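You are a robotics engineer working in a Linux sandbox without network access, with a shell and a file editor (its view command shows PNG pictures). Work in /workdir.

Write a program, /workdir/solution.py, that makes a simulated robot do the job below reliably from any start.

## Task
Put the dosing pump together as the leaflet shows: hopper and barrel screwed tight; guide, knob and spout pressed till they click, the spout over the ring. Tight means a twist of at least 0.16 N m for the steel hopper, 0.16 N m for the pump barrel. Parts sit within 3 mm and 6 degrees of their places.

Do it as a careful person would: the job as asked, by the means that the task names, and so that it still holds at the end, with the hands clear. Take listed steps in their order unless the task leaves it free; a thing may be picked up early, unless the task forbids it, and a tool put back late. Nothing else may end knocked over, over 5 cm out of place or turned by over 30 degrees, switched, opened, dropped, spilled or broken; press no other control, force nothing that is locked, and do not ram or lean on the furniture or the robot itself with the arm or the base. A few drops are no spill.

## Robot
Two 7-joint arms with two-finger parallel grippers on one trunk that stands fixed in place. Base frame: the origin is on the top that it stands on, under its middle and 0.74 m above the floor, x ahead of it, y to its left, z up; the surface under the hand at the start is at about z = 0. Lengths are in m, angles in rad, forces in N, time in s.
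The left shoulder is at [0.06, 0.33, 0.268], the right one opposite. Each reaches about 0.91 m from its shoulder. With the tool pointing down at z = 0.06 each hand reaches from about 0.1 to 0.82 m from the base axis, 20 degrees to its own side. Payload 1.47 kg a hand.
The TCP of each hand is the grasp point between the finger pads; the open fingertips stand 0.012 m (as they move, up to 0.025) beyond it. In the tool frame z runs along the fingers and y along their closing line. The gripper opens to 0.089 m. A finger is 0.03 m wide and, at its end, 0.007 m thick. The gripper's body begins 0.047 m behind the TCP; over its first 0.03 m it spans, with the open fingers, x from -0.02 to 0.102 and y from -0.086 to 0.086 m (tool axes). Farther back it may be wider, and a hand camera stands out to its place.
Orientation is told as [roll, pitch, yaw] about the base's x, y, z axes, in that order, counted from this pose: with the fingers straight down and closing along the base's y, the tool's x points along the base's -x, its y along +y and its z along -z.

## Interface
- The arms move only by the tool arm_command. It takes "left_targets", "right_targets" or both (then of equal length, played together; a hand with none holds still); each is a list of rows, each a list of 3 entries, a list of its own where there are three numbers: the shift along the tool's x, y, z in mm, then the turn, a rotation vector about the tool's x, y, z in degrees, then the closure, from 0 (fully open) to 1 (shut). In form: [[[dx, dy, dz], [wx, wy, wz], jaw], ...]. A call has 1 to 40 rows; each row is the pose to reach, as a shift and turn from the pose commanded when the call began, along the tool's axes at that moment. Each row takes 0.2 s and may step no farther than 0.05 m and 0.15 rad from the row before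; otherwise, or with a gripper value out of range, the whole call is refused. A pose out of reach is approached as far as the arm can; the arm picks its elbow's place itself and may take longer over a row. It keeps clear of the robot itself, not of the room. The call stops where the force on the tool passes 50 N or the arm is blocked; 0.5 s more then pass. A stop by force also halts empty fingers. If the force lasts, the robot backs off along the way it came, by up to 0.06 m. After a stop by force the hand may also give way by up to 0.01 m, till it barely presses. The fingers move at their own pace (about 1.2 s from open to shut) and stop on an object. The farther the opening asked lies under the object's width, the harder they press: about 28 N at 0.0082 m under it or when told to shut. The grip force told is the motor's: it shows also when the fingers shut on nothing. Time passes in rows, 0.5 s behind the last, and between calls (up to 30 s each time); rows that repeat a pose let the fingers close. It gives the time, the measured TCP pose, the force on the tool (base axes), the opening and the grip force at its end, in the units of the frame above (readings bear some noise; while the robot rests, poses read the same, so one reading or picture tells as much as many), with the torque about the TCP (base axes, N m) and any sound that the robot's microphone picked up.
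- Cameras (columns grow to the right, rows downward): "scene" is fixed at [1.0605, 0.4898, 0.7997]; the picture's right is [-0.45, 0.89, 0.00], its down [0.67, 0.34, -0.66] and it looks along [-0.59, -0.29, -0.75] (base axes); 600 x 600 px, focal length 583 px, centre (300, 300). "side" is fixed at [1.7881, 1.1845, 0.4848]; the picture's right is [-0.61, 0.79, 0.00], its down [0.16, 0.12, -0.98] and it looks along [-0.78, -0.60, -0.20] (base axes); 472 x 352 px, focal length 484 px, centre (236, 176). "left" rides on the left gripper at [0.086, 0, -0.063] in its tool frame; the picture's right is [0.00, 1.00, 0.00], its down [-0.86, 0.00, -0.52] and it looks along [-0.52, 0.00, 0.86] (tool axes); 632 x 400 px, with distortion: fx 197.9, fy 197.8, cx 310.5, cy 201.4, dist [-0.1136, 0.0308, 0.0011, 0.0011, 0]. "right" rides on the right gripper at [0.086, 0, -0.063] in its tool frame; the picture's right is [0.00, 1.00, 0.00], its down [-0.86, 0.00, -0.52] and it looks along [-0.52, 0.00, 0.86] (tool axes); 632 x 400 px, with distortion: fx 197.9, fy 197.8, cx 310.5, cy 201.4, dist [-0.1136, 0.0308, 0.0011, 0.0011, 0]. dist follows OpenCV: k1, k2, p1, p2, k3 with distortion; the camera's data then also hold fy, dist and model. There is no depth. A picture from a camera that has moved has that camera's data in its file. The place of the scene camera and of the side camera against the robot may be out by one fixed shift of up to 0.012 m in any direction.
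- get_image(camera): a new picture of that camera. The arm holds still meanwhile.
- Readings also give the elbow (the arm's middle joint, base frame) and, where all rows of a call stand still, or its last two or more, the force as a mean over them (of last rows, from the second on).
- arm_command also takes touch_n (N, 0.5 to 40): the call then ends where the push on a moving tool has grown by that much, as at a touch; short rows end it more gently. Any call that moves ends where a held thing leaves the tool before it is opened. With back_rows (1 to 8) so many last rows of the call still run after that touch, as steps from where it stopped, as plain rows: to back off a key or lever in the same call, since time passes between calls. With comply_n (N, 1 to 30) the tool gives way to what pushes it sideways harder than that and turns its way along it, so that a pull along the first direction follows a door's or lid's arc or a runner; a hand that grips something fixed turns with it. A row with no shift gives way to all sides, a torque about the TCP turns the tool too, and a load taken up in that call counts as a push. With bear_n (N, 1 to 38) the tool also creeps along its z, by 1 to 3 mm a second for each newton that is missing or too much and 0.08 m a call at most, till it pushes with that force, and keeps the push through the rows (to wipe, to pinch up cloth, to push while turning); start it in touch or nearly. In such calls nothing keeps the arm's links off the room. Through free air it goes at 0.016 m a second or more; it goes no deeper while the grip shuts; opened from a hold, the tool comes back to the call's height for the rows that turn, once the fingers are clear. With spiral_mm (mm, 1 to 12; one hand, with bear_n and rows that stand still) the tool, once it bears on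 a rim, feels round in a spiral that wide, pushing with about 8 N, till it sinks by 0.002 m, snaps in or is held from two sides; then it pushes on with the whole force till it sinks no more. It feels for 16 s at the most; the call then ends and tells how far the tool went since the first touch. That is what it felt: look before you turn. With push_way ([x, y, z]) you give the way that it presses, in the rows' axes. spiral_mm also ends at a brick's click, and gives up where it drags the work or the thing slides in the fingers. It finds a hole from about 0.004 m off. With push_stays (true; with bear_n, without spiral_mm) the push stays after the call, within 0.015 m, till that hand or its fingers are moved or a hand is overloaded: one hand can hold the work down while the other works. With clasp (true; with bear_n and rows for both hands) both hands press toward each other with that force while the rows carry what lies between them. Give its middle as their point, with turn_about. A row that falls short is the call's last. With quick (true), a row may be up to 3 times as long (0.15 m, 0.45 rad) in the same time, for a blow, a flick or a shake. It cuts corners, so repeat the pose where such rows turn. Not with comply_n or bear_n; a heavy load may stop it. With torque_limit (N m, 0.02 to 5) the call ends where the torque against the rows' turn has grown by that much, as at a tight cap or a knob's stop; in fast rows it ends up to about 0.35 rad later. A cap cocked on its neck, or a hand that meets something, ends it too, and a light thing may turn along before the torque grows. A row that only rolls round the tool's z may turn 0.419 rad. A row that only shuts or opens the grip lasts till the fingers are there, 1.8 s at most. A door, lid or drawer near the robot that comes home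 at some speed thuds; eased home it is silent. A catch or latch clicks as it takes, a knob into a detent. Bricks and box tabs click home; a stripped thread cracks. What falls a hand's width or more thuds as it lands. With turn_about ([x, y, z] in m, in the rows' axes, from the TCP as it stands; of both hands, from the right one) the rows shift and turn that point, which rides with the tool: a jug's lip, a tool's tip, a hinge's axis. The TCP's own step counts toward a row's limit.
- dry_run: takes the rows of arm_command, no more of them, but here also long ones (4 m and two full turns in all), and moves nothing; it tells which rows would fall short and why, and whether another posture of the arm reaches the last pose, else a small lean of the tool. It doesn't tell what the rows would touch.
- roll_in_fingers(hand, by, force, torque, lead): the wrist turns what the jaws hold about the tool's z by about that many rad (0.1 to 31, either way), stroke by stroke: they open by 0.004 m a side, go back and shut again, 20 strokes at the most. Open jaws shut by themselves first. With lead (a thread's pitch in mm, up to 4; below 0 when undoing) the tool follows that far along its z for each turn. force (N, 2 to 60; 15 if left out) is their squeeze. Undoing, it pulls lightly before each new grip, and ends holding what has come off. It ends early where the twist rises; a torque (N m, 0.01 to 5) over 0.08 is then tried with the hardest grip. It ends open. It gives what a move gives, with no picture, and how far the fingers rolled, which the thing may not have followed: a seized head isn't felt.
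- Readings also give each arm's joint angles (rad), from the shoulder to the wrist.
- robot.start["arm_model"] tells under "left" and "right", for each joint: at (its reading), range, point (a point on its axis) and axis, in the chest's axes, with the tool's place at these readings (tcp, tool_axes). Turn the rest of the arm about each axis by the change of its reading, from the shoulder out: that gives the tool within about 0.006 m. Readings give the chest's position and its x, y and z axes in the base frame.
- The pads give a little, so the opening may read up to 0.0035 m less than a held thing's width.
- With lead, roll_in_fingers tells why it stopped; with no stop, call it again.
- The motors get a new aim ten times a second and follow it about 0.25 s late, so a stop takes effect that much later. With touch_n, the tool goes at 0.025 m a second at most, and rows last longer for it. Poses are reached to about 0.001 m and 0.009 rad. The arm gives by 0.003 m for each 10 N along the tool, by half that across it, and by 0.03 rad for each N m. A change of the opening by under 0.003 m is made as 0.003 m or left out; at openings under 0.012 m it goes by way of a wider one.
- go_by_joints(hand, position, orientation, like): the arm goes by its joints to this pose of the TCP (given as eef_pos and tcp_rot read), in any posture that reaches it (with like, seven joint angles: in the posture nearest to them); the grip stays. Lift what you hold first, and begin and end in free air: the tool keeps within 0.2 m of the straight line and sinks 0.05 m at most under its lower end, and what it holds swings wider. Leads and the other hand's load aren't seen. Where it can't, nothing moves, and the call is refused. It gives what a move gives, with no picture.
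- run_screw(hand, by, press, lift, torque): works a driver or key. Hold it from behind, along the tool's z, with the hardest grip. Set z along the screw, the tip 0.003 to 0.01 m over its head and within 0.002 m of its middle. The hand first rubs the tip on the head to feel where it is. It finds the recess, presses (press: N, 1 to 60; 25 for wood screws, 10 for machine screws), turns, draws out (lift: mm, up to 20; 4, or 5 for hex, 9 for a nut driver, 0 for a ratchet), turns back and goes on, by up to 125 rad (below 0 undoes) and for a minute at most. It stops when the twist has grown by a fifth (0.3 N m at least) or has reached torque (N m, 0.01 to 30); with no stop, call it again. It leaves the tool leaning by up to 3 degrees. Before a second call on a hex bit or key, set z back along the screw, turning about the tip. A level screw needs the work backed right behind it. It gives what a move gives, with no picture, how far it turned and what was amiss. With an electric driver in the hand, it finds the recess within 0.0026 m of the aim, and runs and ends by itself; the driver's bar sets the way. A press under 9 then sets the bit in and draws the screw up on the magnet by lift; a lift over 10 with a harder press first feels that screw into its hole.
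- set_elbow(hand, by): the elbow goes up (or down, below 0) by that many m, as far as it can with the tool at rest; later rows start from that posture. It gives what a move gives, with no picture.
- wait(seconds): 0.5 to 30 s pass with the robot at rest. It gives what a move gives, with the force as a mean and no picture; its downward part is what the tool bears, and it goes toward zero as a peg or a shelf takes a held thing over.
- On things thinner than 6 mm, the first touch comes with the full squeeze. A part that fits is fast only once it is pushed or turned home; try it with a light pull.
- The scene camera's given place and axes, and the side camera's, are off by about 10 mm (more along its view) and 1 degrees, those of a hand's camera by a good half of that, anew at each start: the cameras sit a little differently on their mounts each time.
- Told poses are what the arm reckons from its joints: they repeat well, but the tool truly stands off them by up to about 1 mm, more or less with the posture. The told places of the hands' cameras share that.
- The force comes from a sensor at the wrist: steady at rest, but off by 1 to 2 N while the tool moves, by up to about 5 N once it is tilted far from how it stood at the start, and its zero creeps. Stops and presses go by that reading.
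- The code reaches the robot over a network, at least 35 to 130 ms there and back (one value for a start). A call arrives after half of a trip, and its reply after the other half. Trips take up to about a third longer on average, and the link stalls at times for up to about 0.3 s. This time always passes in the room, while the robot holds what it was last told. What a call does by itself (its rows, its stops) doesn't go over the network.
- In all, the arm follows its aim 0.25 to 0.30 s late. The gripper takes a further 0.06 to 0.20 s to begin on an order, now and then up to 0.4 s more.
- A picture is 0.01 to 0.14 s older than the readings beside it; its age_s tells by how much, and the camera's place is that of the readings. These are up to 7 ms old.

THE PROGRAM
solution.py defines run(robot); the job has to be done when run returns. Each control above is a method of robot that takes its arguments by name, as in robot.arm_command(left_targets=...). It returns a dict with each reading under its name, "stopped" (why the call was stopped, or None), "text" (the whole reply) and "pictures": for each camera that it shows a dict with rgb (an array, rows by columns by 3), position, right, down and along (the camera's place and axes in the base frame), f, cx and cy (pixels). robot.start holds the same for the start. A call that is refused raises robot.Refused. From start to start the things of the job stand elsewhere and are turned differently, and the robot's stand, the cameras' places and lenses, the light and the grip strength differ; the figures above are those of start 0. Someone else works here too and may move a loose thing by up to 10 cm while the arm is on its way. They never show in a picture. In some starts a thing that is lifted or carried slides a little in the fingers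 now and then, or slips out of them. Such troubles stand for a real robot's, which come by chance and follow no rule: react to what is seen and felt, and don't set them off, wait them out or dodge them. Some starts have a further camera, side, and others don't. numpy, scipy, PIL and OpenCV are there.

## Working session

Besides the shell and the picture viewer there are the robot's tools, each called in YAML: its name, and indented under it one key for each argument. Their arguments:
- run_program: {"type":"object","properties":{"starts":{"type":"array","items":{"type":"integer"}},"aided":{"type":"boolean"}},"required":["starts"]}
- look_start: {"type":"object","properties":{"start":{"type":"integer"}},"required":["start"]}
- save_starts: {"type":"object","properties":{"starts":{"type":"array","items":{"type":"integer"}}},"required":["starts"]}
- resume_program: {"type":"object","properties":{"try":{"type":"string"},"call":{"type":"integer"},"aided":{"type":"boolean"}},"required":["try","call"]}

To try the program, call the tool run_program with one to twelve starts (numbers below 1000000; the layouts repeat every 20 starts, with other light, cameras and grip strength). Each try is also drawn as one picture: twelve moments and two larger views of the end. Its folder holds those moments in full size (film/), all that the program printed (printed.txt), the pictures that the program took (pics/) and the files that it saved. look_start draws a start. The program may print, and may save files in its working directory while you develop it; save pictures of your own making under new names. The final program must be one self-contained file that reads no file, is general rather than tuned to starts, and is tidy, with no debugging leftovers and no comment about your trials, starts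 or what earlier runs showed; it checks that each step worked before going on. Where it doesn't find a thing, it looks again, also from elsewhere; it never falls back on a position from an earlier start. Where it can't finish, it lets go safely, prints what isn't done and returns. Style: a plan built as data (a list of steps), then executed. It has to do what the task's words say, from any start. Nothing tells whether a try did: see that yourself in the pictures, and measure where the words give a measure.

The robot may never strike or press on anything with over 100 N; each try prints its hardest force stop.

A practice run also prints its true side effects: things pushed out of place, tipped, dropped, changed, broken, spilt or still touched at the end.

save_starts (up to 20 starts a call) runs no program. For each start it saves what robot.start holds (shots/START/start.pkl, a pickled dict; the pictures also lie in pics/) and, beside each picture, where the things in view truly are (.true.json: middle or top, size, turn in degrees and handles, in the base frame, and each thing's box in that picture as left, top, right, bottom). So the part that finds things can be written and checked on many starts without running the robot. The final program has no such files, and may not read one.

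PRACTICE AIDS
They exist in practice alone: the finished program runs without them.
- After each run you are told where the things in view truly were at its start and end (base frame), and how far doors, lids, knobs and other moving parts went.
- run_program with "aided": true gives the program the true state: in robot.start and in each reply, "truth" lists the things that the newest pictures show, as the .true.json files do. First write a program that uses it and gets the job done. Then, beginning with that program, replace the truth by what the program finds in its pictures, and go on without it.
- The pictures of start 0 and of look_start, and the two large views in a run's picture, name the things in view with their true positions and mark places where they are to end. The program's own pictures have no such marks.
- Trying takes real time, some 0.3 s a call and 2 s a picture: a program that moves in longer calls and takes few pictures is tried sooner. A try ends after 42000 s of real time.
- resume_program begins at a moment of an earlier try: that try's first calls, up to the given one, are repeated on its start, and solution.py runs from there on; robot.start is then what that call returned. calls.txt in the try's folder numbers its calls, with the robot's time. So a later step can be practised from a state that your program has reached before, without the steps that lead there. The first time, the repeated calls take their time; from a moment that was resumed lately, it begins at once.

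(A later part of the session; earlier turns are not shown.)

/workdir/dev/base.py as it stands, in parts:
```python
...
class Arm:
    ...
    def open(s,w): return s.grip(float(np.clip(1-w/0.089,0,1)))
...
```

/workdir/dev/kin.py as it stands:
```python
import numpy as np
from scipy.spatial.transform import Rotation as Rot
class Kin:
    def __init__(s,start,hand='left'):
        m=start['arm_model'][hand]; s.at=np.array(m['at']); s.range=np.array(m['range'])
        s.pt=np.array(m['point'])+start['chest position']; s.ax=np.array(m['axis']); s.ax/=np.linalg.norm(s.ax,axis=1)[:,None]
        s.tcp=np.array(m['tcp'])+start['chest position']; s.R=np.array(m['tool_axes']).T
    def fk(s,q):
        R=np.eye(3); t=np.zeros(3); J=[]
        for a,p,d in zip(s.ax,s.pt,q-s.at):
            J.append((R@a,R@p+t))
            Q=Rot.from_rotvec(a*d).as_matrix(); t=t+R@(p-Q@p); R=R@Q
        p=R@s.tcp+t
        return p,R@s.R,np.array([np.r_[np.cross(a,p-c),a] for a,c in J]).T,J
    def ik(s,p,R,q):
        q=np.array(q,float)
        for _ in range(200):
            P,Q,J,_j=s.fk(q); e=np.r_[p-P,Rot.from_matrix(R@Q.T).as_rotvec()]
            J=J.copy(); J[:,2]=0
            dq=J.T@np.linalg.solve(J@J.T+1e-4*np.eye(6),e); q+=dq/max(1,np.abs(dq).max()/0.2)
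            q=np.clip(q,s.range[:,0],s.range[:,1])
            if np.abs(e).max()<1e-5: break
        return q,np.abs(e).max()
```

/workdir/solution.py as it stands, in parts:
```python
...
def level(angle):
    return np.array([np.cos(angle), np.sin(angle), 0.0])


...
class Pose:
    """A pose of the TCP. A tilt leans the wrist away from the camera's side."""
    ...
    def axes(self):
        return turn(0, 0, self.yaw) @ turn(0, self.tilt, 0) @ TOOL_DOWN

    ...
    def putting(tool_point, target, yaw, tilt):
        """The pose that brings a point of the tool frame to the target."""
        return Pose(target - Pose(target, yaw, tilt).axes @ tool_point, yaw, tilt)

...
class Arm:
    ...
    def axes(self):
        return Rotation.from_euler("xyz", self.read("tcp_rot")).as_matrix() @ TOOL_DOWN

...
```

```bash
cd /workdir
cat > dev/t2.py <<'E'
import sys,pickle,numpy as np
sys.path.insert(0,'.'); sys.path.insert(0,'dev')
from solution import *
from kin import Kin
from scipy.optimize import least_squares
np.set_printoptions(precision=2,suppress=True,linewidth=170)
st=pickle.load(open('shots/0/start.pkl','rb')); K=Kin(st); print(K.range.T)
def ik(pose,q0,w=0.002):
    def r(q):
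        P,Q,J,_=K.fk(q); return np.r_[P-pose.place,0.2*Rotation.from_matrix(Q@pose.axes.T).as_rotvec(),w*(q-q0)]
    o=least_squares(r,np.clip(q0,K.range[:,0]+.06,K.range[:,1]-.06),bounds=(K.range[:,0]+.05,K.range[:,1]-.05))
    return o.x,np.linalg.norm(o.fun[:6]),K.fk(o.x)[3][3][1]
for name,foot,h in (('typ',[.25,.275],90),('6',[.244,.255],98),('8',[.2,.275],90)):
  for tilt in (0,0.3,0.62,0.8):
    for out in (0,0.03):
      p=Pose.putting(np.array([0,0,.024]),np.array([*foot,.07])+out*level(np.radians(h)),np.radians(h),tilt)
      best=[]
      for q0 in ([0,-.5,0,2.8,0,1,-1],[.5,-.5,-1,2.8,0,1,-1],[-.5,-.5,1,2.8,0,1,-1],[1.2,-.5,-1.5,2.8,0,1,-1]):
        q,e,el=ik(p,np.array(q0,float)); best.append((round(e*1000,1),np.abs(q-[0,-.5,0,2.8,0,1,-1]).sum(),q,el))
      b=min(best,key=lambda x:(max(x[0],.5),x[1])); print(name,tilt,out,b[0],b[2],b[3])
E
python3 dev/t2.py
```

```text
[[-3.05 -2.02 -3.05 -0.05 -3.05 -1.66 -3.05]
 [ 3.05  2.06  3.05  3.16  3.05  3.11  3.05]]
typ 0 0 0.5 [-0.09 -0.95  0.52  3.11  0.5   0.98 -1.64] [-0.15  0.29  0.47]
typ 0 0.03 0.4 [ 0.63 -1.08 -0.7   3.11 -0.68  1.1  -0.96] [-0.11  0.5   0.44]
typ 0.3 0 0.3 [ 0.66 -1.32 -1.11  3.11 -0.84  1.17 -1.03] [-0.13  0.54  0.36]
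typ 0.3 0.03 0.4 [ 0.42 -1.14 -0.95  3.11 -0.62  1.07 -1.32] [-0.15  0.47  0.42]
typ 0.62 0 0.0 [ 0.12 -0.76 -0.68  3.11  0.16  0.91 -2.04] [-0.11  0.38  0.51]
typ 0.62 0.03 0.1 [ 0.07 -0.7  -0.74  3.05  0.12  0.96 -2.12] [-0.1   0.38  0.52]
typ 0.8 0 0.1 [ 0.21 -0.61 -0.91  3.04  0.27  0.95 -2.27] [-0.07  0.4   0.53]
typ 0.8 0.03 0.1 [ 0.19 -0.53 -0.96  2.96  0.25  1.01 -2.35] [-0.05  0.39  0.54]
6 0 0 0.4 [ 0.04 -0.94  0.49  3.11  0.48  0.97 -1.37] [-0.15  0.31  0.48]
6 0 0.03 0.5 [-0.36 -1.22  0.83  3.11  0.82  1.24 -1.76] [-0.17  0.2   0.4 ]
6 0.3 0 1.0 [-0.83 -1.58  1.02  3.11  1.26  1.78 -2.21] [-0.1   0.08  0.29]
6 0.3 0.03 0.9 [-0.99 -1.55  0.98  3.11  1.19  1.79 -2.37] [-0.06  0.06  0.3 ]
6 0.62 0 1.0 [-1.21 -1.26  0.98  3.11  1.27  1.82 -2.62] [0.01 0.06 0.39]
6 0.62 0.03 0.5 [ 0.29 -1.6  -1.53  3.11 -0.95  1.37 -1.22] [-0.21  0.46  0.26]
6 0.8 0 0.3 [-0.86 -0.62  0.38  3.11  0.97  1.29 -2.64] [-0.01  0.22  0.53]
6 0.8 0.03 0.4 [ 0.18 -1.   -1.31  3.11 -0.33  1.   -1.84] [-0.17  0.42  0.44]
8 0 0 6.0 [-0.57 -1.97  1.11  3.11  1.1   2.   -2.11] [-0.15  0.14  0.17]
8 0 0.03 10.2 [ 1.12 -1.97 -1.09  3.11 -1.07  2.02 -0.47] [-0.02  0.6   0.18]
8 0.3 0 9.5 [-1.16 -1.97  1.03  3.11  1.17  2.28 -2.64] [-0.01  0.06  0.18]
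8 0.3 0.03 3.4 [-1.35 -1.97  1.04  3.11  1.14  2.29 -2.84] [0.04 0.05 0.18]
8 0.62 0 0.8 [-1.42 -1.37  1.    3.11  1.1   2.   -2.95] [0.06 0.04 0.35]
8 0.62 0.03 0.5 [ 0.1  -1.43 -1.36  3.11 -0.72  1.42 -1.59] [-0.22  0.41  0.32]
8 0.8 0 0.2 [-0.89 -0.61  0.2   3.11  0.68  1.34 -2.74] [-0.01  0.23  0.54]
8 0.8 0.03 0.1 [-0.12 -0.7  -0.91  3.07  0.03  1.15 -2.33] [-0.11  0.35  0.51]
```

```bash
cd /workdir; cat > dev/crop.py <<'E'
import pickle,sys,numpy as np,cv2
def crops(run,suffix,box=(110,330,200,420),scale=2.1):
    S=pickle.load(open(f'runs/{run}/shots.pkl','rb'))
    out=[]
    for s in S:
        if s['tag'].endswith(suffix):
            im=s['pic']['rgb'][box[0]:box[1],box[2]:box[3]][::-1,::-1,::-1]
            out.append(cv2.resize(im,None,fx=scale,fy=scale,interpolation=cv2.INTER_CUBIC))
    return out
def sheet(ims,cols,out):
    h,w=ims[0].shape[:2]; rows=-(-len(ims)//cols); W=np.zeros((rows*h,cols*w,3),np.uint8)
    for i,im in enumerate(ims): W[i//cols*h:i//cols*h+im.shape[0],i%cols*w:i%cols*w+im.shape[1]]=im
    cv2.imwrite(out,W)
if __name__=='__main__':
    sheet(sum([crops(sys.argv[1],x) for x in sys.argv[2:]],[]),4,'view/c.png')
E
python3 dev/crop.py 016_start17 near over
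```

```text
(no output)
```

View /workdir/view/c.png

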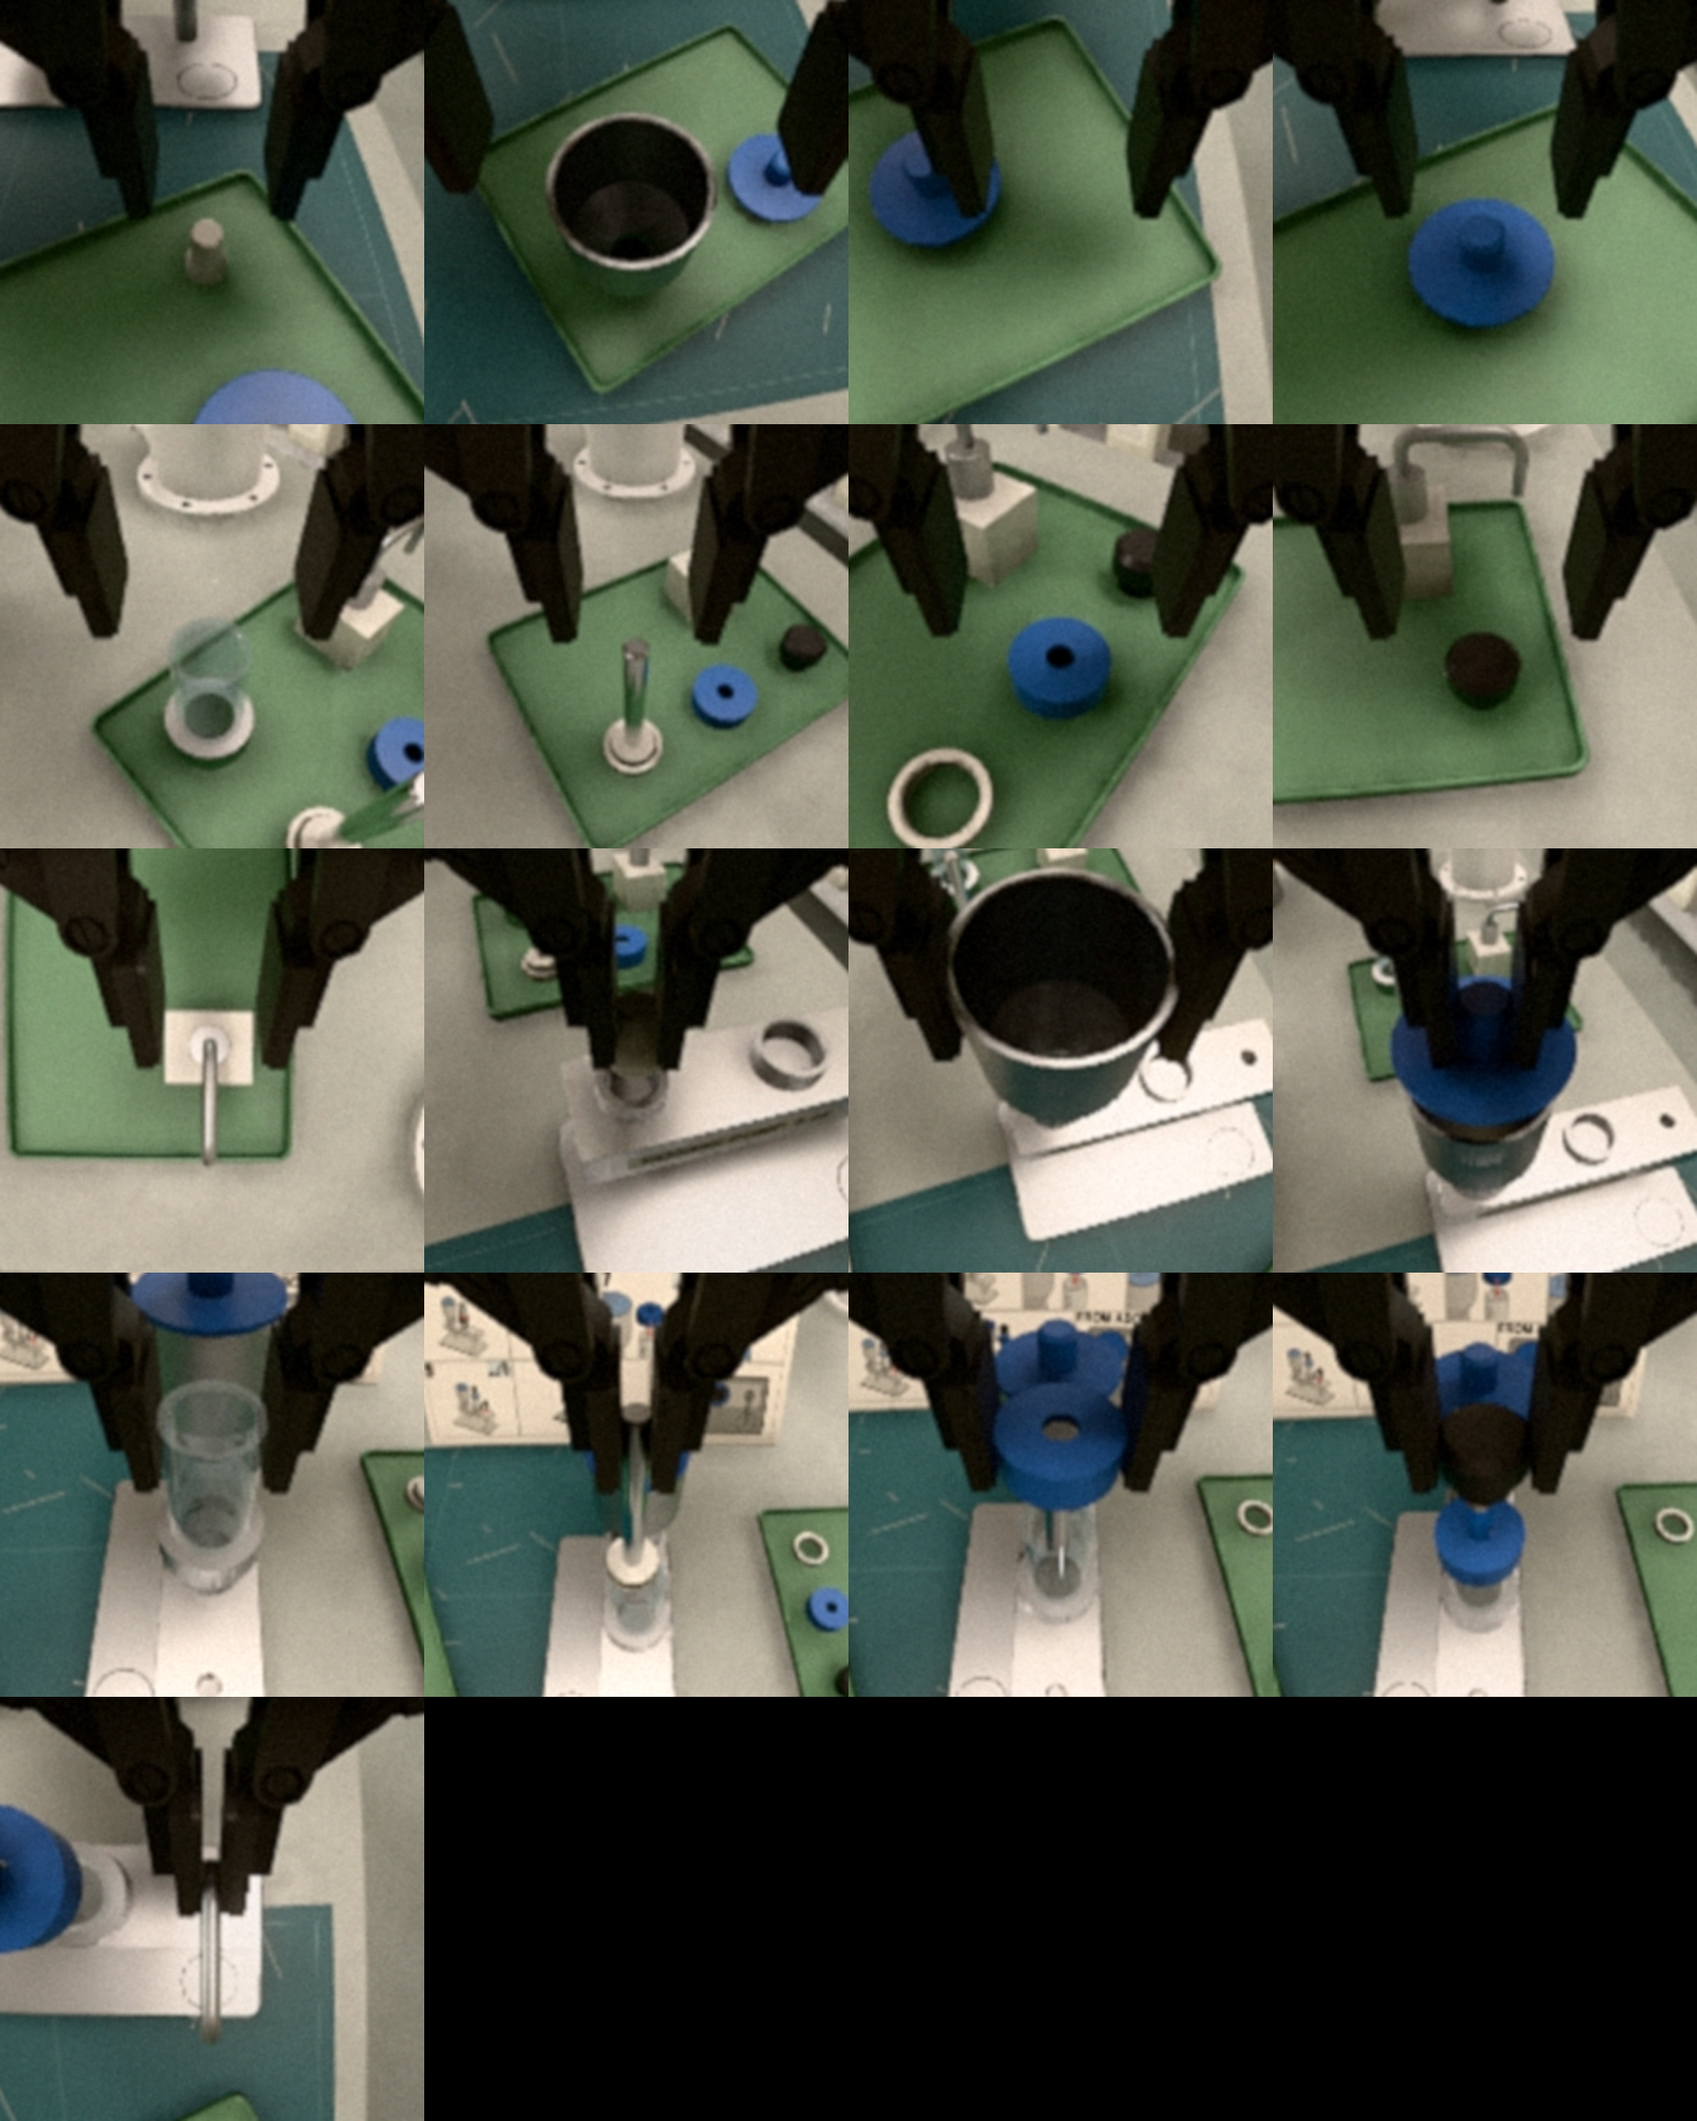

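```bash
cd /workdir; cat > dev/t3.py <<'E'
import pickle,glob,numpy as np
from scipy.spatial.transform import Rotation as Rot
np.set_printoptions(precision=1,suppress=True,linewidth=170)
for f in sorted(glob.glob('runs/01[3-9]*/shots.pkl')):
    S=pickle.load(open(f,'rb')); g=None; out=[]
    for s in S:
        if ' ' not in s['tag']: continue
        name,k=s['tag'].rsplit(' ',1); t=[x for x in s['truth'] if x['name']==name]
        if not t: continue
        t=t[0]; yaw=Rot.from_matrix(s['R']@np.diag([-1,1,-1.])).as_euler('xyz')[2]
        d=Rot.from_euler('z',-yaw).apply(np.array(t['centre'])-s['p'])*1000
        if k=='gripped': g=d
        if k in('aside','over') and g is not None and (np.linalg.norm(d-g)>1.8 or t['tilt']>1): out.append(f"{name[-6:]} {k} {d-g} t{t['tilt']}")
    print(f[5:-10],' | '.join(out))
E
python3 dev/t3.py; grep -n -A12 "hopper lid over" runs/016_start16/printed.txt | cut -c1-200
```

```text
013_start0 
013_start1  valve over [ 1.7  0.6 -0.2] t1 |  guide over [-1.  -0.2 -1.5] t0
013_start8 
014_start5 
015_start2 hopper aside [ 0.3  0.4 -5.7] t0 | hopper over [-0.  -0.3 -6. ] t0 | n knob over [-0.4  0.  -1.9] t1 |  spout over [ 2.  -1.  -2.8] t5
015_start3  valve over [ 1.7 -0.  -1. ] t0 | hopper over [ 1.3 -0.2 -1.5] t0 | er lid aside [ 1.5  0.4 -1.5] t0 | er lid over [ 1.4  0.3 -2.1] t0 |  spout aside [ 1.1 -0.6 -0.4] t2 |  spout over [ 0.9 -0.3 -0.7] t2
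015_start6 
015_start7 barrel aside [0.2 1.5 0.2] t2 | barrel over [ 0.3  0.4 -1.4] t2
016_start1 
016_start10 
016_start11 
016_start12 
016_start13 
016_start14 hopper aside [ 0.3 -0.5 -2.9] t1 | hopper over [ 0.1 -0.8 -2.5] t1
016_start15 barrel over [ 0.9 -0.5 -1.6] t0
016_start16 
016_start17 
016_start18 er lid aside [-0.8 -1.7  0. ] t0 | barrel over [-0.7 -1.5 -4.7] t1 |  guide aside [-1.2 -1.4 -0.6] t1 |  guide over [-0.8 -1.6 -1.2] t1 | n knob over [-0.7 -1.8 -0.3] t0 |  spout aside [ 0.6 -0.1 -1.2] t3 |  spout over [ 2.9  0.  -2.4] t6
016_start19 
016_start6 
84:  hopper lid over t 203.5 p [0.5232, 0.1151, 0.2292] y-3.57 t0.25 F [0.0, 0.1, 0.0] T [0.0, 0.03, -0.01] w 0.018 q [0.2, -0.0, 0.2, 2.2, 0.0, 0.8, -0.0]   
85-   err [-1.6  0.8  0. ]
86-   hold hopper lid [-0.0054 -0.      0.04  ] [-0.0058  0.0001  0.04  ] 0
87-  lowered t 206.8 p [0.524, 0.1145, 0.2153] y-3.58 t0.25 F [0.2, 0.3, 0.0] T [-0.01, 0.02, 0.0] w 0.018 q [0.2, -0.0, 0.2, 2.2, -0.0, 0.7, 0.0] [0.5283 0.1127 0.1752] 1 (left hand): the force on th
88-        true [0.527, 0.112, 0.189] 161.0 4 [0.172, 0.205] base [0.555, 0.172] 85.0
89-  spiral t 224.0 p [0.5243, 0.1141, 0.2135] y-3.60 t0.26 F [4.3, 7.4, 5.8] T [0.11, -0.07, -0.03] w 0.0177 q [0.2, -0.0, 0.2, 2.2, 0.0, 0.7, -0.0] [0.5288 0.1122 0.1734]  ['the left tool went since
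90-        true [0.527, 0.112, 0.187] 162.0 8 [0.169, 0.206] base [0.555, 0.171] 85.0
91-  lowered t 225.0 p [0.5255, 0.1141, 0.2134] y-3.61 t0.26 F [0.4, 1.1, 0.5] T [-0.05, 0.05, -0.03] w 0.0177 q [0.2, -0.0, 0.2, 2.2, 0.0, 0.7, -0.0] [0.5302 0.112  0.1733] 1 (left hand): the force o
92-        true [0.528, 0.112, 0.187] 161.0 8 [0.169, 0.206] base [0.556, 0.171] 85.0
93-  spiral t 231.4 p [0.5227, 0.1154, 0.2149] y-3.61 t0.28 F [1.7, 1.3, 2.1] T [-0.06, -0.05, 0.0] w 0.0177 q [0.2, -0.0, 0.2, 2.2, 0.0, 0.7, -0.1] [0.528  0.1127 0.175 ] 4 (left hand): it sank and b
94-        true [0.526, 0.113, 0.189] 161.0 6 [0.171, 0.206] base [0.555, 0.171] 85.0
95-  lowered t 232.3 p [0.5226, 0.1155, 0.2149] y-3.61 t0.28 F [1.8, 2.0, 0.9] T [-0.03, -0.05, 0.0] w 0.0177 q [0.2, -0.0, 0.2, 2.2, 0.0, 0.7, -0.1] [0.5279 0.1129 0.175 ] 1 (left hand): the force on
96-        true [0.526, 0.113, 0.189] 161.0 7 [0.171, 0.207] base [0.555, 0.171] 85.0
```

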